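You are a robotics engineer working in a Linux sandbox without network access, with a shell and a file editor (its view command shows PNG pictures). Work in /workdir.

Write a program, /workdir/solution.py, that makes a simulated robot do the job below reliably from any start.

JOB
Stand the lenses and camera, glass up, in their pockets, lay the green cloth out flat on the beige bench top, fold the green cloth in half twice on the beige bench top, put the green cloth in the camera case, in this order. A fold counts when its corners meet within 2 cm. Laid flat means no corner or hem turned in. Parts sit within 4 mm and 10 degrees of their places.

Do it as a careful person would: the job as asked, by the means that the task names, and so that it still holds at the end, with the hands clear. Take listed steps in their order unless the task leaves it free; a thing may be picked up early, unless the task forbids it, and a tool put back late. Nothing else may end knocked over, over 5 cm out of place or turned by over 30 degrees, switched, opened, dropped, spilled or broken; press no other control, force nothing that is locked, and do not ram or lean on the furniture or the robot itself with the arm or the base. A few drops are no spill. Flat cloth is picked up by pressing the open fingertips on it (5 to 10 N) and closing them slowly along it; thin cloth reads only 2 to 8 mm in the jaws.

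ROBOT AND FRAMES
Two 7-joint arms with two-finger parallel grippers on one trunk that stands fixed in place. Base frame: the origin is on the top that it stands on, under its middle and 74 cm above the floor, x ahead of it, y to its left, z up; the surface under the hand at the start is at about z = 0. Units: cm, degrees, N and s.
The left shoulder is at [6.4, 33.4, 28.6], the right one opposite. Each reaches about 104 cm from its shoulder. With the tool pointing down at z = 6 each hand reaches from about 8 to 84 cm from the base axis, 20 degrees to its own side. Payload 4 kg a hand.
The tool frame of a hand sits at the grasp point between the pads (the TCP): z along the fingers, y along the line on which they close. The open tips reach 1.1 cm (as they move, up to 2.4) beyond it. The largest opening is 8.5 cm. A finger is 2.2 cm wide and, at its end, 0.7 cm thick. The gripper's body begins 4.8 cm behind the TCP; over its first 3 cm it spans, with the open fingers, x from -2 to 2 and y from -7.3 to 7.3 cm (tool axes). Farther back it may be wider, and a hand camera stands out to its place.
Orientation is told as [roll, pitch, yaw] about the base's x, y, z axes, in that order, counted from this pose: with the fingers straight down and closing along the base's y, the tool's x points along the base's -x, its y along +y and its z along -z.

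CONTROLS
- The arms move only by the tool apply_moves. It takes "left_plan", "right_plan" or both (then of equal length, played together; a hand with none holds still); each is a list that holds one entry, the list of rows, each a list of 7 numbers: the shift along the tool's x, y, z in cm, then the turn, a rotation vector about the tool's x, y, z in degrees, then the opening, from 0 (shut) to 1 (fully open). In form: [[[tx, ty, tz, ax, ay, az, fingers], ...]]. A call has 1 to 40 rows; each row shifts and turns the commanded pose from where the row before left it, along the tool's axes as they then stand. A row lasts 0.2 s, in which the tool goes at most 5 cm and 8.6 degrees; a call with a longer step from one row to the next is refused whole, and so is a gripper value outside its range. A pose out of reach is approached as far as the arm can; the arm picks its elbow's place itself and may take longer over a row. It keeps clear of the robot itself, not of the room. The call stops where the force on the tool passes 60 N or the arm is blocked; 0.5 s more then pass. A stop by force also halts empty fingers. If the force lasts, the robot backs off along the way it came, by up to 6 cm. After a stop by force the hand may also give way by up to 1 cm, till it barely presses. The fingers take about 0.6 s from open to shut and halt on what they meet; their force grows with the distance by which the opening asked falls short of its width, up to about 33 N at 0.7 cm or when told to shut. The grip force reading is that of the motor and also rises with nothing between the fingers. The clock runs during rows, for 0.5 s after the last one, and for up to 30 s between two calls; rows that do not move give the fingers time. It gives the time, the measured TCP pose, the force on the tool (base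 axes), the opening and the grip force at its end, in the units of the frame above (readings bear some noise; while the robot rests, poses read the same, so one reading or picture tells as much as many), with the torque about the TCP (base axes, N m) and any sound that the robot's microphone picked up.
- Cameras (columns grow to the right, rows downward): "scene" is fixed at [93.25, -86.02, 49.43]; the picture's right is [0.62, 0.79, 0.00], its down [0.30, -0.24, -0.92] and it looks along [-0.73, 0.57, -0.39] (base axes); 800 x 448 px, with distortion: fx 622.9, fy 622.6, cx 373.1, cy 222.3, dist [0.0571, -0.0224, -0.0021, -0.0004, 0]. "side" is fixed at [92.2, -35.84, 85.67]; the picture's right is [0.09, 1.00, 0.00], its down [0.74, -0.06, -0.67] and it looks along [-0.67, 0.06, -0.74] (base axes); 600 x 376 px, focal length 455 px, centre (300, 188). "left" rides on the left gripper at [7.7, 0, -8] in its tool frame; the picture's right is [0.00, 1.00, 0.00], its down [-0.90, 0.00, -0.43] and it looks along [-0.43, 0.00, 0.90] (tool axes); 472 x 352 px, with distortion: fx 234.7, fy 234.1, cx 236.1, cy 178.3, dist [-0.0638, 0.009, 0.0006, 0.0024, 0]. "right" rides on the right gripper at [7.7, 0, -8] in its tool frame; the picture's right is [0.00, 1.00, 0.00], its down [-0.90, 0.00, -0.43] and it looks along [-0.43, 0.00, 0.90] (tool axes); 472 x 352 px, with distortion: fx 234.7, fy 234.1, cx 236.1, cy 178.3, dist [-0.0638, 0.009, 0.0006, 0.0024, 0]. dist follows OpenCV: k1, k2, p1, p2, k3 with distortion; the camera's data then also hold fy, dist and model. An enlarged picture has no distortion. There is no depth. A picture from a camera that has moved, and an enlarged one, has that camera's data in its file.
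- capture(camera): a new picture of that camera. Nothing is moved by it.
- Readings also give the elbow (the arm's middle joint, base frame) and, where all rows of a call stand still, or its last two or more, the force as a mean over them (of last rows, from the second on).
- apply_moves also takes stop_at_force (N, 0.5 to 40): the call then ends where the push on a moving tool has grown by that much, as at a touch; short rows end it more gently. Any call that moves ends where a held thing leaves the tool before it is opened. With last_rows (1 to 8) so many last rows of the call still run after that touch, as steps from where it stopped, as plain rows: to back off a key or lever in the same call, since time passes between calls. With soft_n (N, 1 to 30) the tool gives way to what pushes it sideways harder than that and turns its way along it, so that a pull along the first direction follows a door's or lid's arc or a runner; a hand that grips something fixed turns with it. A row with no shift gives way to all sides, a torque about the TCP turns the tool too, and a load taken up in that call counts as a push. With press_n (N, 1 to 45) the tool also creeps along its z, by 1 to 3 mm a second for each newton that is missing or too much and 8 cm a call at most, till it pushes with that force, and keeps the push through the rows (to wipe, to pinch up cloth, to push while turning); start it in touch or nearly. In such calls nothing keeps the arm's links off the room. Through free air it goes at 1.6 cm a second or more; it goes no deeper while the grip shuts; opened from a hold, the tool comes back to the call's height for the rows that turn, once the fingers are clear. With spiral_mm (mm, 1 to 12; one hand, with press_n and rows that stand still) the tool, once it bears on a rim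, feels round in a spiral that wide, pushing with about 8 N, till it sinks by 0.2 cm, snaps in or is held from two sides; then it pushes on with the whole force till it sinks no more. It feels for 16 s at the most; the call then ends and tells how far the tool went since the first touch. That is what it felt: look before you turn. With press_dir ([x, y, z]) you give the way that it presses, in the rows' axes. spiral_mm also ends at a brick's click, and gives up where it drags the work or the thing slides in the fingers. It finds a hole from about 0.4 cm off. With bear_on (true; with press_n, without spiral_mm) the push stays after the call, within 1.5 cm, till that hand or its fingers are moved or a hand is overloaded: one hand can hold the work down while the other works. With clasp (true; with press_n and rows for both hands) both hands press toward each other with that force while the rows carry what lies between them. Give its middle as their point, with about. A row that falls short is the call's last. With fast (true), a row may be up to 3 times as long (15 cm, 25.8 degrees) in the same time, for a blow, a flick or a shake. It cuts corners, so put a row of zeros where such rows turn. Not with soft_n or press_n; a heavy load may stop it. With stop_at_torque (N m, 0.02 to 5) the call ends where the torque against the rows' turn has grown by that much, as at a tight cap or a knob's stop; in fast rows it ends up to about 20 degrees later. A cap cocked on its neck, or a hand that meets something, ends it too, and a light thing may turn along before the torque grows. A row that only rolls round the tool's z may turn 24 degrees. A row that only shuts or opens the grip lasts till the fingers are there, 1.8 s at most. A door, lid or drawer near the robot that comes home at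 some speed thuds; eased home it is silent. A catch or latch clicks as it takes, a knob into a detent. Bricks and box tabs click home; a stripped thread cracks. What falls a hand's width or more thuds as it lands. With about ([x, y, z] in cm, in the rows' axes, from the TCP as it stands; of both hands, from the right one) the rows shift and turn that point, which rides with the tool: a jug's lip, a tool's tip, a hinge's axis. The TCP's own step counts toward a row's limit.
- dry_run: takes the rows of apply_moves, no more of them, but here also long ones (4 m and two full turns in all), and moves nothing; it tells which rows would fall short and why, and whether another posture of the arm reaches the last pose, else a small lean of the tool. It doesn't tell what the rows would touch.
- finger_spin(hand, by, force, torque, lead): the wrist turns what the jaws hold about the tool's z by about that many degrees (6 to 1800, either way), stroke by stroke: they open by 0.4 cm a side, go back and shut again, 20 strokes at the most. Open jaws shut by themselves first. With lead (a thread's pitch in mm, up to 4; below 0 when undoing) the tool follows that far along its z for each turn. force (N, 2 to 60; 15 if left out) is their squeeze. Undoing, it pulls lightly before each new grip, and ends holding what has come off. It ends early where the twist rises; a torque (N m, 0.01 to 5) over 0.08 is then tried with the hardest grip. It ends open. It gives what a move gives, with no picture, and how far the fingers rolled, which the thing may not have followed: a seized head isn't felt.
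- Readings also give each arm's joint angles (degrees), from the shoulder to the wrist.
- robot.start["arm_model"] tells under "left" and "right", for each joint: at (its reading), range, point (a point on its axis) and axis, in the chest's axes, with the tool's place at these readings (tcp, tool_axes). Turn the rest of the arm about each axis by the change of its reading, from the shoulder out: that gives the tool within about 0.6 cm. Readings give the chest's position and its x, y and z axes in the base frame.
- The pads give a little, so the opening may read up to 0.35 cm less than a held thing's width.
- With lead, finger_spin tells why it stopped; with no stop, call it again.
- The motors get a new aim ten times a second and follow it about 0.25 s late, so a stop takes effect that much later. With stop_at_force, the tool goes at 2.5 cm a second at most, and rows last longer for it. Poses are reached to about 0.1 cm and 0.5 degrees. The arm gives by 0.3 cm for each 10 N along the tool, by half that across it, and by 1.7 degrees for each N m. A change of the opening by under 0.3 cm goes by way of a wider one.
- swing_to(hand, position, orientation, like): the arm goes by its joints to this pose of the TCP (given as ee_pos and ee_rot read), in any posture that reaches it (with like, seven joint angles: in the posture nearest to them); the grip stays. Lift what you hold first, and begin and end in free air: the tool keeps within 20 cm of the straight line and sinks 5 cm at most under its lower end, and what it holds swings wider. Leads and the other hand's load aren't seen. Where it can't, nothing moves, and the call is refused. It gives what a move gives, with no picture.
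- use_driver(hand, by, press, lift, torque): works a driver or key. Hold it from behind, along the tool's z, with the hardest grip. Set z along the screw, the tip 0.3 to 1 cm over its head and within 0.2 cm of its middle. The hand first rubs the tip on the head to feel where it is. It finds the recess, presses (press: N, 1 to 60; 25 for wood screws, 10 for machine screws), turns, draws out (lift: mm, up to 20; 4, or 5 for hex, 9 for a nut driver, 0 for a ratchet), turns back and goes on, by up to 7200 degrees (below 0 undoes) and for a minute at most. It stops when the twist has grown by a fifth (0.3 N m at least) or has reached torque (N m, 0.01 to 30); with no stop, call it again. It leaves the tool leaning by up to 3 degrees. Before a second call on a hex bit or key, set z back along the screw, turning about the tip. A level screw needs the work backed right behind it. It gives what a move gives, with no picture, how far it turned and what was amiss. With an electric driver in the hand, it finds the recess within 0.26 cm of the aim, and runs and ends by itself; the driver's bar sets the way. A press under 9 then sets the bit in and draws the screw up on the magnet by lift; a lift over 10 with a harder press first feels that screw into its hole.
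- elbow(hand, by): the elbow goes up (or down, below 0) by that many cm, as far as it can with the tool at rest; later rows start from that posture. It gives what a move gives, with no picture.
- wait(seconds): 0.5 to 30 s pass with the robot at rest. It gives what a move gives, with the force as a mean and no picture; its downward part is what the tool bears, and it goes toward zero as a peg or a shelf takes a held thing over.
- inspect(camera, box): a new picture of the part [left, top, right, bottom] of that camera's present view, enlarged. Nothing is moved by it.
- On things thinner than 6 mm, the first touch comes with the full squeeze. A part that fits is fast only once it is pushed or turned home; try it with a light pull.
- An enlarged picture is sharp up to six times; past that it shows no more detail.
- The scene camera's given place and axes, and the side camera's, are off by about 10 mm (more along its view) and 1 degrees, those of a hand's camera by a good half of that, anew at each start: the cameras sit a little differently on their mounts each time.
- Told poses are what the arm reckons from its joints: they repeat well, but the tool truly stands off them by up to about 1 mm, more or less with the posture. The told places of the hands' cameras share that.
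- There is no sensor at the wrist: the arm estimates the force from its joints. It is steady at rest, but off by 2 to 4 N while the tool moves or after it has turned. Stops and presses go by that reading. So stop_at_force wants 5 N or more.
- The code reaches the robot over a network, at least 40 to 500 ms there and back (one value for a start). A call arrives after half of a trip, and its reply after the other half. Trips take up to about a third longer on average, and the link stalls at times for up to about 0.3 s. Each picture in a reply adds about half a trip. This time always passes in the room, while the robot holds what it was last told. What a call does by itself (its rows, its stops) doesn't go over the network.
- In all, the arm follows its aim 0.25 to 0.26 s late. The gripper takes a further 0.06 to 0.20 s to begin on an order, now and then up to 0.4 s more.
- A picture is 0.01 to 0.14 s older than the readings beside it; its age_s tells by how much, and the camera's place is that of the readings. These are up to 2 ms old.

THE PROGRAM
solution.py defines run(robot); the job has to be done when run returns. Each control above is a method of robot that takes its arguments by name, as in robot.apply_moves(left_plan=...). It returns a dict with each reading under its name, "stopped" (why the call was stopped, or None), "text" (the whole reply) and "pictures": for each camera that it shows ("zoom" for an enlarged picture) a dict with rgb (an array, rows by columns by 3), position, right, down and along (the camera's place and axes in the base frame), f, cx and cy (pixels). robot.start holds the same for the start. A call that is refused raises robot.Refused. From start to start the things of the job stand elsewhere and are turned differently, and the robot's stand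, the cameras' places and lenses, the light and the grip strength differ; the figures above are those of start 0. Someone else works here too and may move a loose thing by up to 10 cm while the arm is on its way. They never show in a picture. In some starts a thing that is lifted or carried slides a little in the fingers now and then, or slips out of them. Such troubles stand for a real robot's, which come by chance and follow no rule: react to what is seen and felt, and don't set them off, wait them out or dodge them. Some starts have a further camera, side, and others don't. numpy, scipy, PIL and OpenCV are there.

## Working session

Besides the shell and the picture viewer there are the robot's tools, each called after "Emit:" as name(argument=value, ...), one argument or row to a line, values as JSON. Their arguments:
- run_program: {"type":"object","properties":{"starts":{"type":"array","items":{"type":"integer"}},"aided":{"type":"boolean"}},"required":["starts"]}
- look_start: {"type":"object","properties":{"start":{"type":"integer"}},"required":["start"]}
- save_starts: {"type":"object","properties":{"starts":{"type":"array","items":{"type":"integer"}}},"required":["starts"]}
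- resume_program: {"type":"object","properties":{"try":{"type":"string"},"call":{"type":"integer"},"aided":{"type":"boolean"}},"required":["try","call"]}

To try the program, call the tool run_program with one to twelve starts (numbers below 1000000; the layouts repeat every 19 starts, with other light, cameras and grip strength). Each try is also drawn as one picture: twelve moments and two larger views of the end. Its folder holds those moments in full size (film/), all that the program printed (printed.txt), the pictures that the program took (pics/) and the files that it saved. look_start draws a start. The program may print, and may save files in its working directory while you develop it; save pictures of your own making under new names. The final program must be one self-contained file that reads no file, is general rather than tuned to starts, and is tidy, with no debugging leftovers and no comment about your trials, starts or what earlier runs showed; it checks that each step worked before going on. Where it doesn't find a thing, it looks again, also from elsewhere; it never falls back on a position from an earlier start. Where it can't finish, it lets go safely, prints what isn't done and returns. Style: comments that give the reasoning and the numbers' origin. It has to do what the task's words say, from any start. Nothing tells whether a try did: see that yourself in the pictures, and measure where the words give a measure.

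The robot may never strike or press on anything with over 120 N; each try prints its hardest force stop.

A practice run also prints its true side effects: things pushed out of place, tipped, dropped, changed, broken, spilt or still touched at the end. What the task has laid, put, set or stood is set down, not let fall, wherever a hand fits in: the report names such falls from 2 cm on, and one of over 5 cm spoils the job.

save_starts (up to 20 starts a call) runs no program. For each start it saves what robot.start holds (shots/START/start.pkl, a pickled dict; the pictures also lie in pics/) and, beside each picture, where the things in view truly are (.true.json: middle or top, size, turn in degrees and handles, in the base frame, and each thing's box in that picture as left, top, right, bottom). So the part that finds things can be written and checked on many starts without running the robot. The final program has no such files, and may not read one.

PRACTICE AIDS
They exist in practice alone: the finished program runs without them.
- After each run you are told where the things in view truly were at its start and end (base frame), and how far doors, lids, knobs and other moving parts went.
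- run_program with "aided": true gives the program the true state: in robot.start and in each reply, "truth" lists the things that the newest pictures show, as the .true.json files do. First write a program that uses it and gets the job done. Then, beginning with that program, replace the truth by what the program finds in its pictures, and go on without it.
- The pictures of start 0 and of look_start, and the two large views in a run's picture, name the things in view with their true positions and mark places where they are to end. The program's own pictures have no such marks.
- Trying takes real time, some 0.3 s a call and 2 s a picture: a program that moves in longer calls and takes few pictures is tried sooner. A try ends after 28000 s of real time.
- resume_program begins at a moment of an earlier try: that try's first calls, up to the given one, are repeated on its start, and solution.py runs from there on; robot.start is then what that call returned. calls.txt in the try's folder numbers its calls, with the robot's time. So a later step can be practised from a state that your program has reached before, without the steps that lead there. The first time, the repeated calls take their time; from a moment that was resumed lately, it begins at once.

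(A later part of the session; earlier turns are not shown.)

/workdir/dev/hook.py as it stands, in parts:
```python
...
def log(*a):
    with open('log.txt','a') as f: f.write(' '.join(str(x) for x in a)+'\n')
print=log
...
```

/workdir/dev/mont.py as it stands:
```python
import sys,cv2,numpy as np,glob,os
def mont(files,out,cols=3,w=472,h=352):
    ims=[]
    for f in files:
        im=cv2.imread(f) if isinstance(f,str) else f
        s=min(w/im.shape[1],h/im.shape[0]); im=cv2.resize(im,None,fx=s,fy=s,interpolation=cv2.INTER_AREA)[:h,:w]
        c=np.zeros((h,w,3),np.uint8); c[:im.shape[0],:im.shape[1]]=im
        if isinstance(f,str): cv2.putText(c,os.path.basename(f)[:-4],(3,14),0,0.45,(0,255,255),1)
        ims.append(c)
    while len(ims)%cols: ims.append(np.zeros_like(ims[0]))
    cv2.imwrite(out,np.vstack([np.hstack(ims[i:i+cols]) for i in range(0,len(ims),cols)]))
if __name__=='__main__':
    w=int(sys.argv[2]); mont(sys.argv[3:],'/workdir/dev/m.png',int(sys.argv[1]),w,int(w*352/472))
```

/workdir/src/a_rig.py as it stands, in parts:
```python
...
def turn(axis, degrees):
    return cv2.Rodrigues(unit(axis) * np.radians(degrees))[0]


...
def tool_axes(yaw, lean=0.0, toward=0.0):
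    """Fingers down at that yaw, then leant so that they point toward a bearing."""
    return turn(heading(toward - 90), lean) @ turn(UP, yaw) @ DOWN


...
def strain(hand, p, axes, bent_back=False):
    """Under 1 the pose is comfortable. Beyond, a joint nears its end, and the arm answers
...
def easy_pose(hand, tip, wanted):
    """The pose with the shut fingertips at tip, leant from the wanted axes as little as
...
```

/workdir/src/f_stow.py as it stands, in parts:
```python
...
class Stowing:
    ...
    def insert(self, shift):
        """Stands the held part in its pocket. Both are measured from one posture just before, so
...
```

View /workdir/dev/m.png

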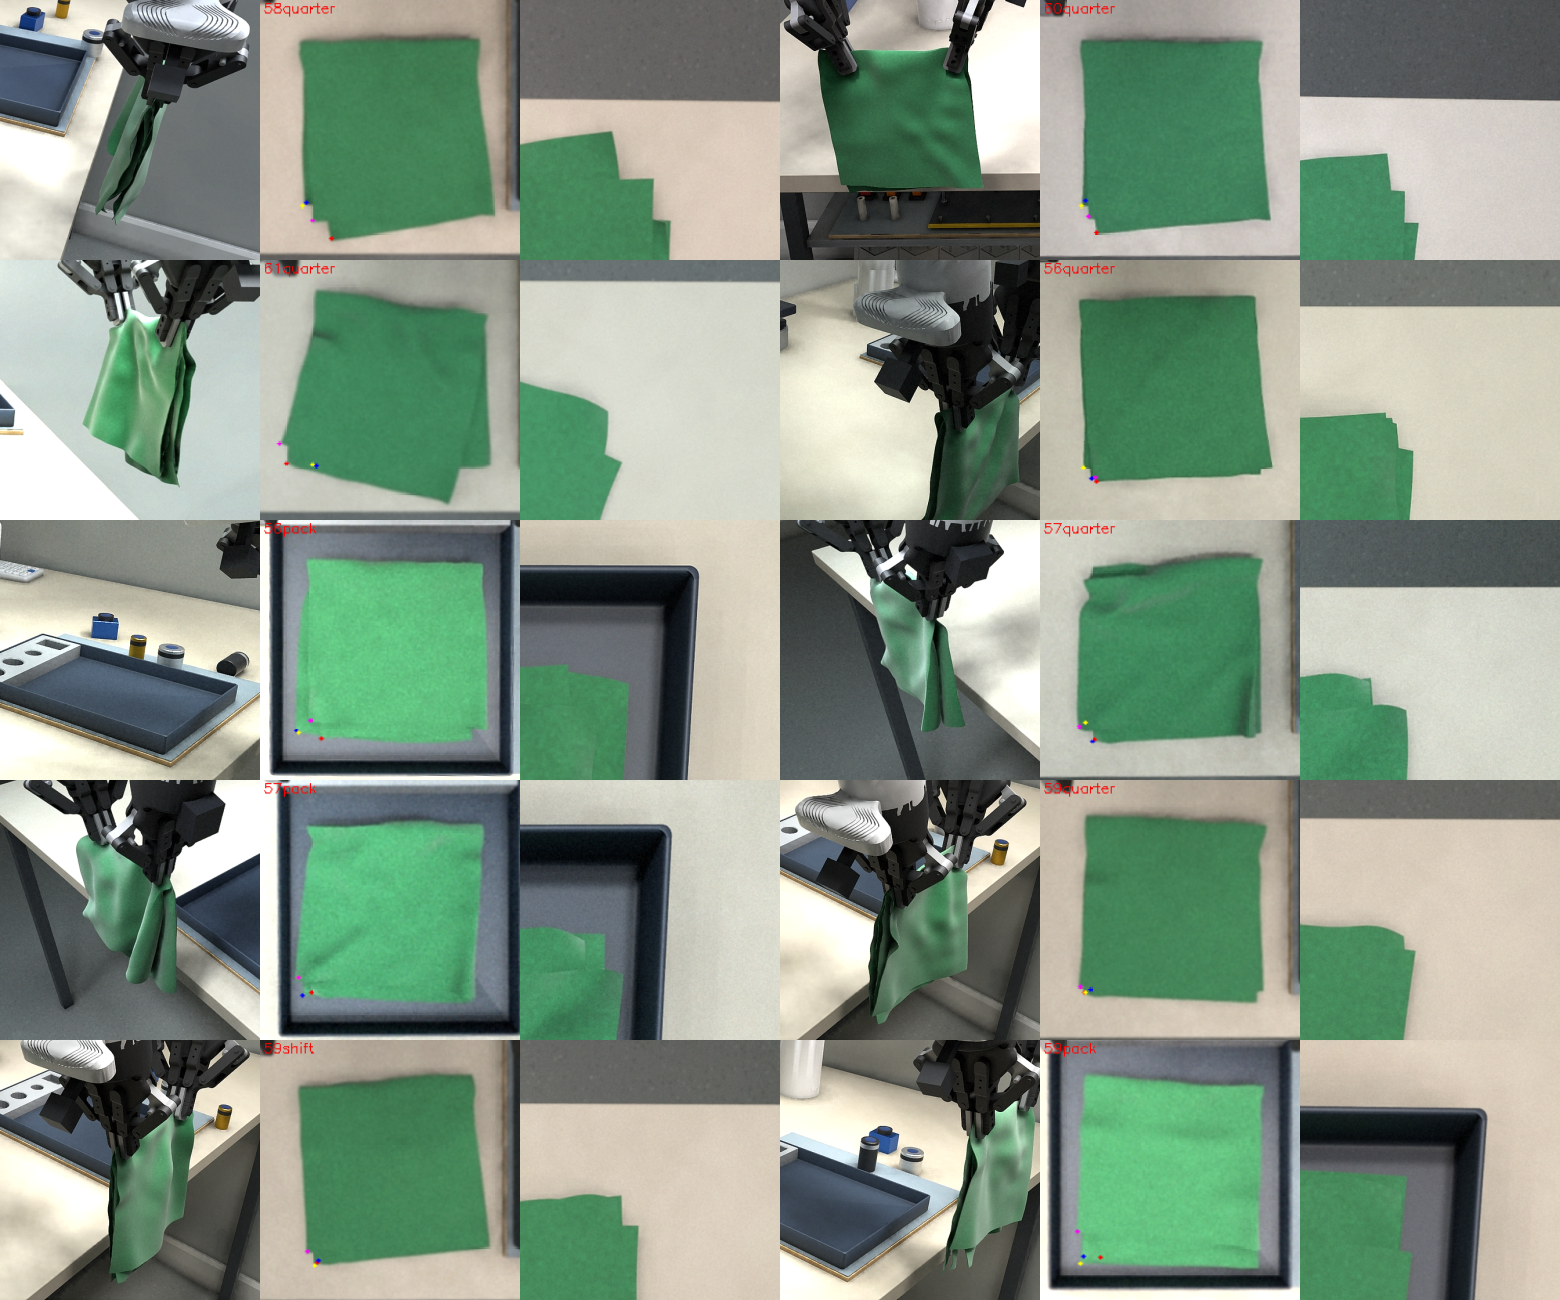

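```bash
cd /workdir/dev && cat > u10.py <<'E'
import sys,glob,re,numpy as np
np.set_printoptions(precision=1,suppress=True,linewidth=200,sign=' ',floatmode='fixed')
for d in sorted(glob.glob(f'/workdir/runs/{sys.argv[1]}_start*'),key=lambda d:int(d.split('start')[1])):
    s=d.split('start')[1]; order=None; on=0; z=0
    for l in open(d+'/log.txt'):
        if l.startswith('CLOTH'):
            k=np.array(eval(l[6:l.index(']]')+2]))
            if z and on: q=k[order]; print(s,'      hang len',17.3-q[:,2],'along',-(q[:,1]-q[:,1].mean()),'x',q[:,0]-q[:,0].mean()); z=0
        if 'zoom' in l: z=1
        if l.startswith('RIDGE') and on: print(s,'     ',l[6:11],'   ',np.array(l[l.index('[')+1:-2].split(),float)[order if sys.argv[1]>'016' else slice(4)])
        if l.startswith('SURVEY'):
            w=l.split(); c=np.array(eval(l[l.rindex('[['):]))
            if w[3]=='1': order=[np.linalg.norm(k[:,:2]-q,axis=1).argmin() for q in c]
            on=w[3] in '23'
            if w[1] in('halve','quarter','pack','shift') and order is not None:
                u=c[1]-c[0]; u/=np.linalg.norm(u); M=np.array([u,[-u[1],u[0]]]).T; q=k[order,:2]@M
                if w[1]=='halve': print(s,'halve top-bottom L',q[3]-q[0],'R',q[2]-q[1],'->',w[3],w[5])
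                else: print(s,'   ',w[1],'across',(q-q.mean(0))[:,1],'along',(q-q.mean(0))[:,0],'->',w[3],w[5])
E
python3 u10.py 017; python3 u10.py 016 | grep -v -e left -e right
```

```text
52 halve top-bottom L [ 0.4 -0.0] R [ 0.4  0.2] -> 0 0.4
56 halve top-bottom L [-0.1 -0.1] R [-0.6  0.2] -> 2 0.8
56       left      [ 21.5  21.2  20.9  21.4]
56       right     [ 15.1  15.2  14.6  15.0]
56       left      [ 20.3  21.0  20.6  20.1]
56       right     [ 14.8  15.0  14.4  14.7]
56       hang len [ 15.3  15.4  14.1  14.7] along [-0.6  0.1  0.7 -0.1] x [ 0.1  0.3 -1.4  1.0]
56     quarter across [ 0.5  0.2 -0.9  0.1] along [-0.5  0.0  0.8 -0.4] -> 3 1.9
56       left      [ 19.8  20.0  19.8  19.3]
56       right     [ 15.1  14.8  13.9  14.4]
56       left      [ 19.8  20.0  19.9  19.2]
56       right     [ 15.3  15.1  14.2  14.4]
56       left      [ 19.8  20.1  19.9  19.1]
56       right     [ 14.8  14.8  13.9  13.9]
56       left      [ 19.9  20.2  20.1  19.2]
56       right     [ 14.6  14.5  13.8  13.1]
56       hang len [ 11.1  10.8  10.7   8.9] along [-1.2  0.3  0.8  0.1] x [ 0.3  0.4 -1.3  0.7]
56     pack across [ 0.8  0.0  0.2 -1.0] along [-1.5  1.0  0.8 -0.3] -> 4 2.6
57 halve top-bottom L [-0.6 -0.6] R [-1.2  0.2] -> 2 1.3
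57       left      [ 20.3  20.9  20.0  20.3]
57       right     [ 14.2  14.8  12.8  13.2]
57       hang len [ 15.1  16.4  13.8  13.8] along [-1.5 -0.3  0.6  1.3] x [-0.3 -0.3 -0.8  1.3]
57     quarter across [ 0.7  0.9 -1.0 -0.6] along [-0.6 -0.4  0.2  0.8] -> 3 2.1
57       left      [ 20.1  20.5  19.7  20.1]
57       right     [ 14.5  14.9  13.2  13.7]
57       hang len [  9.3  10.6   8.6   7.4] along [-0.6  0.0  0.1  0.4] x [ 0.2 -0.2 -1.4  1.3]
57     pack across [ 0.7  1.0 -0.8 -0.8] along [-0.9  0.0  0.4  0.4] -> 4 2.2
58 halve top-bottom L [ 0.3  0.4] R [ 0.5 -0.0] -> 2 0.8
58       left      [ 20.9  20.8  21.1  20.8]
58       right     [ 15.4  14.6  14.8  14.7]
58       hang len [ 17.4  14.5  14.6  15.2] along [-1.9  0.4  1.2  0.3] x [ 1.1 -0.2 -1.2  0.5]
58     quarter across [ 2.2 -1.4 -1.1  0.4] along [-1.8  0.6  1.0  0.1] -> 0 4.4
59 halve top-bottom L [ 0.3  0.3] R [ 0.5  0.3] -> 2 0.5
59       left      [ 20.4  20.1  20.7  20.2]
59       right     [ 14.6  14.1  14.7  13.4]
59       hang len [ 15.8  15.4  15.6  14.5] along [-0.2 -0.5  0.1  0.6] x [ 0.8 -0.5 -0.4  0.2]
59     quarter across [ 0.2 -0.1  0.2 -0.4] along [ 0.1 -0.5 -0.0  0.5] -> 3 1.1
59       left      [ 20.4  19.9  20.4  20.2]
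59       right     [ 15.5  15.1  15.5  14.8]
59       hang len [ 14.8  14.8  15.3  13.3] along [-0.0 -0.4 -0.3  0.8] x [ 0.6 -0.2 -0.3 -0.2]
59     shift across [ 0.3  0.1  0.5 -0.9] along [-0.3 -0.4  0.1  0.6] -> 3 1.6
59       left      [ 20.5  20.6  21.2  19.9]
59       right     [ 14.9  14.9  15.4  13.0]
59       hang len [ 11.6  11.6  12.5   8.6] along [-1.8  0.1  0.5  1.0] x [ 1.2 -0.1 -0.6 -0.4]
59     pack across [ 0.4  0.4  1.2 -2.0] along [-1.5  0.2  0.4  0.9] -> 4 3.5
60 halve top-bottom L [ 0.8  0.1] R [ 1.1 -0.0] -> 2 1.1
60       left      [ 21.0  20.5  21.2  20.5]
60       right     [ 16.0  14.1  15.1  15.1]
60       hang len [ 16.8  14.7  15.1  15.2] along [-0.6 -0.2  0.5  0.2] x [ 0.2 -0.1 -0.7  0.7]
60     quarter across [ 1.9 -1.3 -0.8  0.3] along [-0.9  0.3  0.7 -0.1] -> 0 3.4
61 halve top-bottom L [ 0.4  0.3] R [ 0.6  0.1] -> 2 0.6
61       left      [ 20.4  20.4  20.9  20.0]
61       right     [ 14.6  14.3  14.6  13.4]
61       hang len [ 15.6  15.8  15.7  14.0] along [ 1.2 -1.8 -1.1  1.7] x [ 0.6 -0.1 -0.4 -0.0]
61     quarter across [ 0.6  0.4  0.3 -1.3] along [ 1.2 -1.8 -1.4  2.1] -> 0 4.3
38 halve top-bottom L [ 0.6  0.4] R [ 0.7  0.5] -> 2 0.9
38       hang len [ 17.0  16.9  16.8  17.0] along [-10.9  10.3  10.9 -10.2] x [ 13.6 -13.3 -13.7  13.2]
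38       hang len [ 20.1  16.6  15.1  13.4] along [-4.5 -0.9  2.6  2.8] x [-1.8 -1.4  0.4  2.8]
38     quarter across [ 4.5  0.4 -2.1 -2.7] along [-4.6 -1.2  2.8  3.0] -> 0 10.5
40 halve top-bottom L [-0.1 -0.0] R [ 0.1  0.9] -> 2 0.9
40       hang len [ 17.2  17.2  16.8  16.9] along [-10.5  10.3  10.9 -10.7] x [ 13.1 -13.2 -12.9  13.1]
40       hang len [ 15.0  15.9  15.2  14.8] along [ 0.5 -1.0  0.4  0.1] x [-0.5  0.6 -0.6  0.6]
40     quarter across [-0.1  0.5 -0.2 -0.1] along [ 0.7 -1.2  0.1  0.5] -> 3 2.0
41 halve top-bottom L [ 0.6  0.3] R [ 0.6  0.5] -> 2 0.8
41       hang len [ 17.2  16.8  16.6  16.9] along [-10.5   9.9  10.5 -10.0] x [ 13.1 -12.9 -13.2  12.9]
41       hang len [ 19.4  18.8  15.0  13.8] along [-4.1 -4.0  3.4  4.8] x [ 0.2 -1.5  0.9  0.5]
41     quarter across [ 2.7  2.1 -1.8 -3.0] along [-4.6 -5.5  4.5  5.7] -> 0 12.3
42 halve top-bottom L [-0.7 -0.2] R [-1.7  0.4] -> 2 1.8
42       hang len [ 17.2  16.9  16.5  17.2] along [-10.0  10.7  10.1 -10.8] x [ 13.5 -14.4 -12.7  13.7]
42       hang len [ 15.2  16.0  12.2  14.4] along [-0.0 -0.8  0.7  0.2] x [ 0.3  0.2 -0.8  0.4]
42     quarter across [ 0.5  1.2 -2.1  0.5] along [ 0.2 -1.2  0.5  0.5] -> 3 3.7
42       hang len [ 15.8  16.2  11.0  11.0] along [-3.6 -3.5  3.1  4.0] x [-0.1 -1.2  0.5  0.7]
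42     pack across [ 1.4  1.4 -1.4 -1.5] along [-3.9 -4.0  3.5  4.5] -> 0 9.6
44 halve top-bottom L [ 0.5  0.4] R [ 0.6  0.3] -> 2 0.7
44       hang len [ 16.7  17.2  17.0  16.7] along [-10.7  10.3  10.7 -10.1] x [ 13.2 -12.9 -13.4  13.1]
44       hang len [ 15.4  15.1  15.1  13.8] along [-0.2 -0.4  0.0  0.6] x [ 0.7 -0.0 -1.0  0.4]
44     quarter across [ 0.5  0.1  0.2 -0.8] along [-0.1 -0.6 -0.1  0.7] -> 3 1.6
44       hang len [ 11.1  11.0  11.4   8.9] along [-0.8  0.4  0.3  0.0] x [-0.1 -0.3 -0.6  1.0]
44     pack across [ 0.5  0.3  0.6 -1.3] along [-0.7  0.1  0.3  0.4] -> 0 2.1
45 halve top-bottom L [-0.4  0.0] R [-1.3  0.3] -> 2 1.4
45       hang len [ 17.2  17.2  16.8  15.9] along [-9.5  9.8  9.7 -9.9] x [ 13.5 -14.3 -13.0  13.8]
45       hang len [ 13.2  16.4  14.2  13.0] along [ 0.4 -1.3 -0.5  1.4] x [-0.7  0.8 -1.6  1.4]
45     quarter across [-1.0  1.7 -0.3 -0.5] along [ 0.8 -1.2 -0.6  1.0] -> 0 3.4
46 halve top-bottom L [-0.8 -0.2] R [-1.2  0.6] -> 2 1.3
46       hang len [ 17.2  16.7  16.9  17.1] along [-10.4  10.9  10.8 -11.2] x [ 13.6 -14.5 -13.1  13.9]
46       hang len [ 19.7  19.7  14.0  15.2] along [-4.6 -3.5  4.1  4.1] x [ 0.8 -0.6 -0.5  0.4]
46     quarter across [ 2.5  2.9 -3.5 -2.0] along [-7.2 -1.7  4.5  4.4] -> 0 13.1
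48 halve top-bottom L [-0.3 -0.1] R [-1.3  0.3] -> 2 1.8
48       hang len [ 17.1  17.2  15.9  16.1] along [-9.4  9.7  9.4 -9.7] x [ 13.6 -14.3 -13.1  13.7]
48       hang len [ 13.6  16.2  13.7  13.1] along [ 0.7 -1.9 -0.3  1.7] x [-0.9  0.6 -2.5  2.8]
48     quarter across [-1.0  1.6  0.0 -0.5] along [ 1.3 -1.7 -0.6  1.0] -> 0 4.0
49 halve top-bottom L [-0.8 -0.2] R [-1.0  0.3] -> 2 1.1
49       hang len [ 17.1  17.2  16.9  16.7] along [-10.3  10.8  10.5 -10.9] x [ 12.8 -13.5 -12.4  13.0]
49       hang len [ 15.5  15.8  14.0  14.8] along [-1.0 -0.2  0.9  0.5] x [-0.4 -0.1 -1.0  1.5]
49     quarter across [ 0.5  0.4 -1.2  0.2] along [-0.5  0.0  0.5  0.0] -> 3 1.9
49       hang len [ 14.4  14.8  11.5  11.0] along [-3.4 -2.9  2.6  3.7] x [ 0.5  0.2 -1.7  0.9]
49     pack across [ 1.4  1.2 -1.2 -1.4] along [-4.6 -5.2  4.6  5.1] -> 0 10.8
```

```bash
cd /workdir
sed -n '/def fold2/,$p' dev/exp4.py | cut -c1-220 | head -70; for s in runs/008_start*; do echo $s; grep -a -e '^SURVEY' -e '^CLOTH' -e '^VAR' $s/log.txt | awk '/^CLOTH/{c=$0} /^SURVEY/{print "   ",$2,$3,c} /^VAR/{print}' | tail -4 | cut -c1-170; done
```

```text
runs/008_start0
    rough area CLOTH [[23.6, -56.6, 2.1], [23.3, -24.6, 1.6], [54.5, -26.6, 0.1], [54.2, -58.3, 0.1]] 2.1 0.85 
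    flat area CLOTH [[54.8, -58.2, 0.7], [56.1, -24.3, 0.1], [21.6, -22.0, 0.1], [21.6, -57.1, 1.5]] 1.5 0.95 
    fold1 area CLOTH [[55.6, -58.7, 0.2], [56.8, -24.8, 0.1], [56.8, -23.5, 0.9], [56.2, -58.8, 0.2]] 1.0 0.5 
    fold2 area CLOTH [[56.2, -57.6, 0.1], [43.5, -45.2, 1.1], [55.2, -58.4, 0.4], [56.8, -57.5, 0.1]] 2.9 0.23 
runs/008_start1
VARIANT bite 2.3 h 2.5 fold2 a
runs/008_start10
VARIANT bite 1.6 h 2.5 fold2 e
    rough area CLOTH [[29.9, -49.8, 0.9], [30.4, -26.4, 0.2], [57.5, -34.9, 0.1], [41.9, -44.6, 0.1]] 3.1 0.69 
runs/008_start11
    rough area CLOTH [[24.5, -24.0, 1.7], [24.6, -56.7, 0.7], [52.3, -55.7, 0.1], [45.8, -21.1, 0.1]] 2.5 0.79 
    flat area CLOTH [[55.5, -21.3, 0.1], [55.6, -55.6, 0.7], [21.5, -57.5, 0.9], [21.5, -24.1, 1.1]] 1.4 0.96 
    fold1 area CLOTH [[55.7, -21.5, 0.1], [56.0, -55.2, 1.0], [57.1, -56.2, 1.5], [54.4, -22.2, 0.8]] 1.5 0.5 
    fold2 area CLOTH [[55.8, -22.4, 0.1], [50.9, -23.6, 1.0], [51.3, -25.2, 1.2], [54.8, -22.8, 0.5]] 4.2 0.23 
runs/008_start2
VARIANT bite 2.3 h 2.5 fold2 c
runs/008_start3
    rough area CLOTH [[20.4, -18.2, 1.4], [22.2, -50.0, 0.3], [56.9, -50.2, 0.1], [53.4, -18.4, 0.1]] 2.7 0.92 
    flat area CLOTH [[55.2, -15.1, 0.1], [55.5, -49.1, 0.9], [24.6, -50.9, 2.7], [25.5, -19.2, 1.6]] 2.7 0.9 
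    fold1 area CLOTH [[55.1, -15.3, 0.1], [55.5, -48.6, 0.9], [56.4, -50.8, 1.9], [55.2, -18.1, 0.2]] 2.2 0.47 
    fold2 area CLOTH [[55.2, -48.5, 2.2], [55.8, -48.6, 0.2], [56.5, -51.6, 0.1], [55.2, -48.5, 0.9]] 2.7 0.25 
runs/008_start4
    rough area CLOTH [[23.0, -24.3, 2.1], [21.4, -57.1, 1.7], [52.5, -60.1, 0.2], [54.0, -24.9, 0.1]] 2.9 0.91 
    flat area CLOTH [[56.8, -23.3, 0.1], [56.4, -57.5, 1.2], [22.8, -58.4, 1.7], [23.0, -23.1, 1.5]] 1.7 0.97 
    fold1 area CLOTH [[56.5, -22.8, 0.1], [56.4, -56.7, 1.3], [52.0, -58.0, 1.4], [52.5, -22.9, 1.4]] 1.6 0.5 
    fold2 area CLOTH [[57.4, -53.0, 1.4], [57.0, -56.9, 1.2], [52.3, -58.0, 0.4], [53.9, -59.3, 0.1]] 2.8 0.25 
runs/008_start5
    rough area CLOTH [[17.1, -26.9, 0.1], [51.4, -21.7, 0.3], [54.5, -56.8, 0.1], [19.8, -55.9, 0.9]] 1.5 0.93 
    flat area CLOTH [[56.8, -22.7, 1.0], [21.9, -25.0, 0.3], [23.3, -58.2, 1.5], [56.6, -57.2, 0.1]] 1.7 0.96 
    fold1 area CLOTH [[57.4, -22.8, 0.9], [55.5, -23.1, 1.4], [58.3, -56.9, 0.3], [56.5, -56.9, 0.1]] 1.6 0.5 
    fold2 area CLOTH [[57.6, -53.9, 2.3], [55.2, -53.4, 3.0], [58.3, -55.9, -0.2], [56.5, -56.2, 0.1]] 3.1 0.22 
runs/008_start6
    rough area CLOTH [[22.5, -25.7, 1.9], [52.6, -22.9, 0.8], [54.1, -57.9, 0.5], [23.0, -55.5, 1.7]] 3.0 0.86 
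    flat area CLOTH [[57.2, -22.3, 0.1], [21.7, -23.2, 0.3], [22.5, -57.5, 0.1], [56.8, -56.9, 0.1]] 0.8 0.97 
    fold1 area CLOTH [[57.7, -22.2, 0.1], [58.7, -22.3, 0.0], [58.6, -56.5, 1.2], [56.2, -56.8, 0.1]] 1.5 0.5 
    fold2 area CLOTH [[42.8, -41.2, 0.2], [56.2, -54.0, 0.5], [59.0, -54.9, 0.9], [56.5, -55.5, 0.1]] 3.3 0.24 
runs/008_start7
    rough area CLOTH [[22.6, -17.5, 1.3], [23.0, -50.8, 1.0], [53.1, -53.4, 0.1], [53.2, -18.1, 0.1]] 1.6 0.91 
    flat area CLOTH [[56.7, -17.1, 0.7], [54.8, -51.1, 0.8], [20.4, -51.1, 0.7], [22.2, -16.9, 1.2]] 1.4 0.96 
    fold1 area CLOTH [[56.5, -17.0, 0.6], [54.9, -51.0, 0.8], [57.0, -53.0, 0.5], [58.5, -17.7, -0.2]] 1.6 0.51 
    fold2 area CLOTH [[54.7, -54.3, 0.4], [54.9, -50.6, 0.6], [57.0, -52.6, 0.2], [57.1, -55.0, 0.2]] 2.6 0.28 
runs/008_start8
VARIANT bite 2.3 h 1.0 fold2 d
runs/008_start9
VARIANT bite 3.0 h 2.5 fold2 e
```

```bash
cd /workdir/dev && cat > u11.py <<'E'
import sys,glob,re,numpy as np
np.set_printoptions(precision=2,suppress=True,linewidth=200,sign=' ',floatmode='fixed')
for run in sys.argv[1:]:
  for d in sorted(glob.glob(f'/workdir/runs/{run}_start*'),key=lambda d:int(d.split('start')[1])):
    s=d.split('start')[1]; order=None; on=0
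    for l in open(d+'/log.txt'):
        if l.startswith('CLOTH'): k=np.array(eval(l[6:l.index(']]')+2]))
        if l.startswith('pinch') and on:
            t=np.array(l[l.index('[')+1:-2].split(),float)[:2]@M; print('      ',l.split()[1][0],'tip - mid',t-(mid if 'right' in l else nm),end=''); on-=1
            if not on: print()
        if l.startswith('SURVEY'):
            w=l.split(); c=np.array(eval(l[l.rindex('[['):]))
            if w[3]=='1': order=[np.linalg.norm(k[:,:2]-q,axis=1).argmin() for q in c]
            if w[1]=='halve' and w[3]=='2':
                u=c[1]-c[0]; u/=np.linalg.norm(u); M=np.array([u,[-u[1],u[0]]]).T; q=k[order,:2]@M; c=c@M; mid=q.mean(0); nm=c[:2].mean(0)
                print(s,'seen far mid - true',c[2:].mean(0)-mid,'near mid',nm-mid,end=''); on=2
E
python3 u11.py 016 017
cat > /tmp/t.py <<'E'
import sys; sys.path.insert(0,'/workdir/dev')
from dv import *
for y,nm in((-25.5,'A'),(-18.5,'B')):
  for hand,dy,tilt in(('left',0,12),('right',-12,-24),('left',0,0),('right',-30,0)):
    ax=turn([1,0,0],-tilt)@tool_axes(90)
    for tip in((40,y+dy,16),(62.5,y+dy,17),(62.5,y+dy,6),(39.5,y+dy,1.8)):
        p,a=easy_pose(hand,np.array(tip),ax); print(nm,hand,tilt,tip,'rot',Rotation.from_matrix(a@ax.T).as_rotvec(degrees=True),'strain by pitch',[round(float(strain(hand,tip-2.4*(turn([0,-1,0],t)@ax)[:,2],turn([0,-1,0],t)@ax)),2) for t in(0,10,20,30,40)])
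E
python3 /tmp/t.py
```

```text
38 seen far mid - true [-0.05  0.14] near mid [  0.03 -17.91]       l tip - mid [ 0.00  2.83]       r tip - mid [-0.00 -2.72]
40 seen far mid - true [ 0.06  0.15] near mid [ -0.30 -17.56]       l tip - mid [-0.03  2.99]       r tip - mid [ 0.03 -2.77]
41 seen far mid - true [ 0.11  0.10] near mid [  0.40 -17.73]       l tip - mid [-0.13  2.91]       r tip - mid [ 0.08 -2.70]
42 seen far mid - true [ 0.12 -0.00] near mid [  0.40 -17.82]       l tip - mid [-0.05  2.87]       r tip - mid [ 0.05 -2.72]
44 seen far mid - true [-0.17  0.07] near mid [  0.06 -17.83]       l tip - mid [-0.06  2.99]       r tip - mid [-0.05 -2.71]
45 seen far mid - true [ 0.01  0.21] near mid [  0.11 -17.74]       l tip - mid [-0.19  2.93]       r tip - mid [ 0.02 -2.74]
46 seen far mid - true [ 0.15  0.20] near mid [  0.48 -17.75]       l tip - mid [-0.11  2.92]       r tip - mid [ 0.19 -2.76]
48 seen far mid - true [ 0.12  0.16] near mid [  0.36 -17.88]       l tip - mid [-0.04  3.06]       r tip - mid [ 0.02 -2.61]
49 seen far mid - true [ 0.11  0.10] near mid [  0.52 -17.88]       l tip - mid [-0.14  2.92]       r tip - mid [ 0.25 -2.68]
56 seen far mid - true [ 0.12 -0.00] near mid [  0.75 -17.78]       l tip - mid [-0.43  2.99]       r tip - mid [ 0.17 -2.78]
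57 seen far mid - true [ 0.02  0.18] near mid [  0.45 -17.60]       l tip - mid [-0.29  2.89]       r tip - mid [ 0.03 -2.61]
58 seen far mid - true [-0.05  0.10] near mid [  0.30 -17.88]       l tip - mid [-0.28  3.07]       r tip - mid [ 0.04 -2.73]
59 seen far mid - true [ 0.13 -0.08] near mid [  0.36 -17.62]       l tip - mid [-0.27  2.93]       r tip - mid [ 0.07 -2.77]
60 seen far mid - true [ 0.05  0.03] near mid [  0.27 -17.71]       l tip - mid [-0.21  2.88]       r tip - mid [ 0.15 -2.96]
61 seen far mid - true [-0.06  0.12] near mid [ -0.07 -17.76]       l tip - mid [-0.10  3.02]       r tip - mid [-0.12 -2.66]
A left 12 (40, -25.5, 16) rot [0. 0. 0.] strain by pitch [0.6, 0.64, 0.7, 0.81, 0.98]
A left 12 (62.5, -25.5, 17) rot [-10.79 -10.42  -0.  ] strain by pitch [9.0, 9.0, 0.88, 0.56, 0.58]
A left 12 (62.5, -25.5, 6) rot [-7.19 -6.95  0.  ] strain by pitch [9.0, 1.15, 0.69, 0.55, 0.62]
A left 12 (39.5, -25.5, 1.8) rot [0. 0. 0.] strain by pitch [0.6, 0.65, 0.7, 0.83, 0.99]
A right -24 (40, -37.5, 16) rot [0. 0. 0.] strain by pitch [0.54, 0.68, 0.82, 0.96, 1.08]
A right -24 (62.5, -37.5, 17) rot [0. 0. 0.] strain by pitch [0.54, 0.45, 0.35, 0.49, 0.68]
A right -24 (62.5, -37.5, 6) rot [0. 0. 0.] strain by pitch [0.49, 0.38, 0.44, 0.65, 0.87]
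A right -24 (39.5, -37.5, 1.8) rot [0. 0. 0.] strain by pitch [0.68, 0.83, 0.96, 1.08, 1.16]
A left 0 (40, -25.5, 16) rot [0. 0. 0.] strain by pitch [0.83, 0.68, 0.76, 1.01, 1.22]
A left 0 (62.5, -25.5, 17) rot [-16.18 -15.63   0.  ] strain by pitch [9.0, 9.0, 9.0, 1.11, 0.73]
A left 0 (62.5, -25.5, 6) rot [-14.39 -13.89   0.  ] strain by pitch [9.0, 9.0, 9.0, 0.86, 0.62]
A left 0 (39.5, -25.5, 1.8) rot [0. 0. 0.] strain by pitch [0.63, 0.68, 0.78, 1.03, 1.24]
A right 0 (40, -55.5, 16) rot [0. 0. 0.] strain by pitch [0.47, 0.57, 0.72, 0.86, 0.98]
A right 0 (62.5, -55.5, 17) rot [0. 0. 0.] strain by pitch [0.56, 0.52, 0.45, 0.65, 0.8]
A right 0 (62.5, -55.5, 6) rot [0. 0. 0.] strain by pitch [0.56, 0.51, 0.68, 0.9, 1.04]
A right 0 (39.5, -55.5, 1.8) rot [0. 0. 0.] strain by pitch [0.65, 0.91, 0.96, 1.09, 1.14]
B left 12 (40, -18.5, 16) rot [0. 0. 0.] strain by pitch [0.55, 0.61, 0.66, 0.72, 0.78]
B left 12 (62.5, -18.5, 17) rot [-5.05 -5.54 -0.  ] strain by pitch [9.0, 0.82, 0.49, 0.5, 0.62]
B left 12 (62.5, -18.5, 6) rot [-1.68 -1.85  0.  ] strain by pitch [1.08, 0.62, 0.47, 0.68, 0.77]
B left 12 (39.5, -18.5, 1.8) rot [0. 0. 0.] strain by pitch [0.56, 0.68, 0.82, 0.76, 0.83]
B right -24 (40, -30.5, 16) rot [0. 0. 0.] strain by pitch [0.62, 0.77, 0.92, 1.08, 1.22]
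B right -24 (62.5, -30.5, 17) rot [0. 0. 0.] strain by pitch [0.58, 0.5, 0.38, 0.52, 0.77]
B right -24 (62.5, -30.5, 6) rot [0. 0. 0.] strain by pitch [0.52, 0.41, 0.51, 0.74, 1.0]
B right -24 (39.5, -30.5, 1.8) rot [0. 0. 0.] strain by pitch [0.77, 0.93, 1.08, 1.22, 1.32]
B left 0 (40, -18.5, 16) rot [0. 0. 0.] strain by pitch [0.6, 0.65, 0.7, 0.82, 0.99]
B left 0 (62.5, -18.5, 17) rot [-10.1  -11.09   0.  ] strain by pitch [9.0, 9.0, 0.88, 0.56, 0.59]
B left 0 (62.5, -18.5, 6) rot [-6.74 -7.39  0.  ] strain by pitch [9.0, 1.15, 0.68, 0.55, 0.59]
B left 0 (39.5, -18.5, 1.8) rot [0. 0. 0.] strain by pitch [0.6, 0.65, 0.7, 0.84, 1.01]
B right 0 (40, -48.5, 16) rot [0. 0. 0.] strain by pitch [0.55, 0.69, 0.84, 0.99, 1.14]
B right 0 (62.5, -48.5, 17) rot [0. 0. 0.] strain by pitch [0.61, 0.58, 0.53, 0.76, 0.93]
B right 0 (62.5, -48.5, 6) rot [0. 0. 0.] strain by pitch [0.61, 0.57, 0.77, 1.02, 1.24]
B right 0 (39.5, -48.5, 1.8) rot [0. 0. 0.] strain by pitch [0.73, 1.03, 1.14, 1.3, 1.29]
```

```bash
cd /workdir; wc -l src/*.py; cat dev/b.sh
```

```text
  412 src/a_rig.py
  210 src/b_case.py
  254 src/c_parts.py
  120 src/d_clothsee.py
  195 src/e_scene.py
  258 src/f_stow.py
  158 src/g_pinch.py
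  297 src/h_cloth.py
 1904 total
#!/bin/sh
cd /workdir; cat src/*.py dev/hook.py dev/restab.py dev/resbase.py dev/exp$1.py > solution.py; shift; for a in "$@"; do echo "$a" >> solution.py; done; python3 -c "compile(open('solution.py').read(),'s','exec')"; date +%T
```

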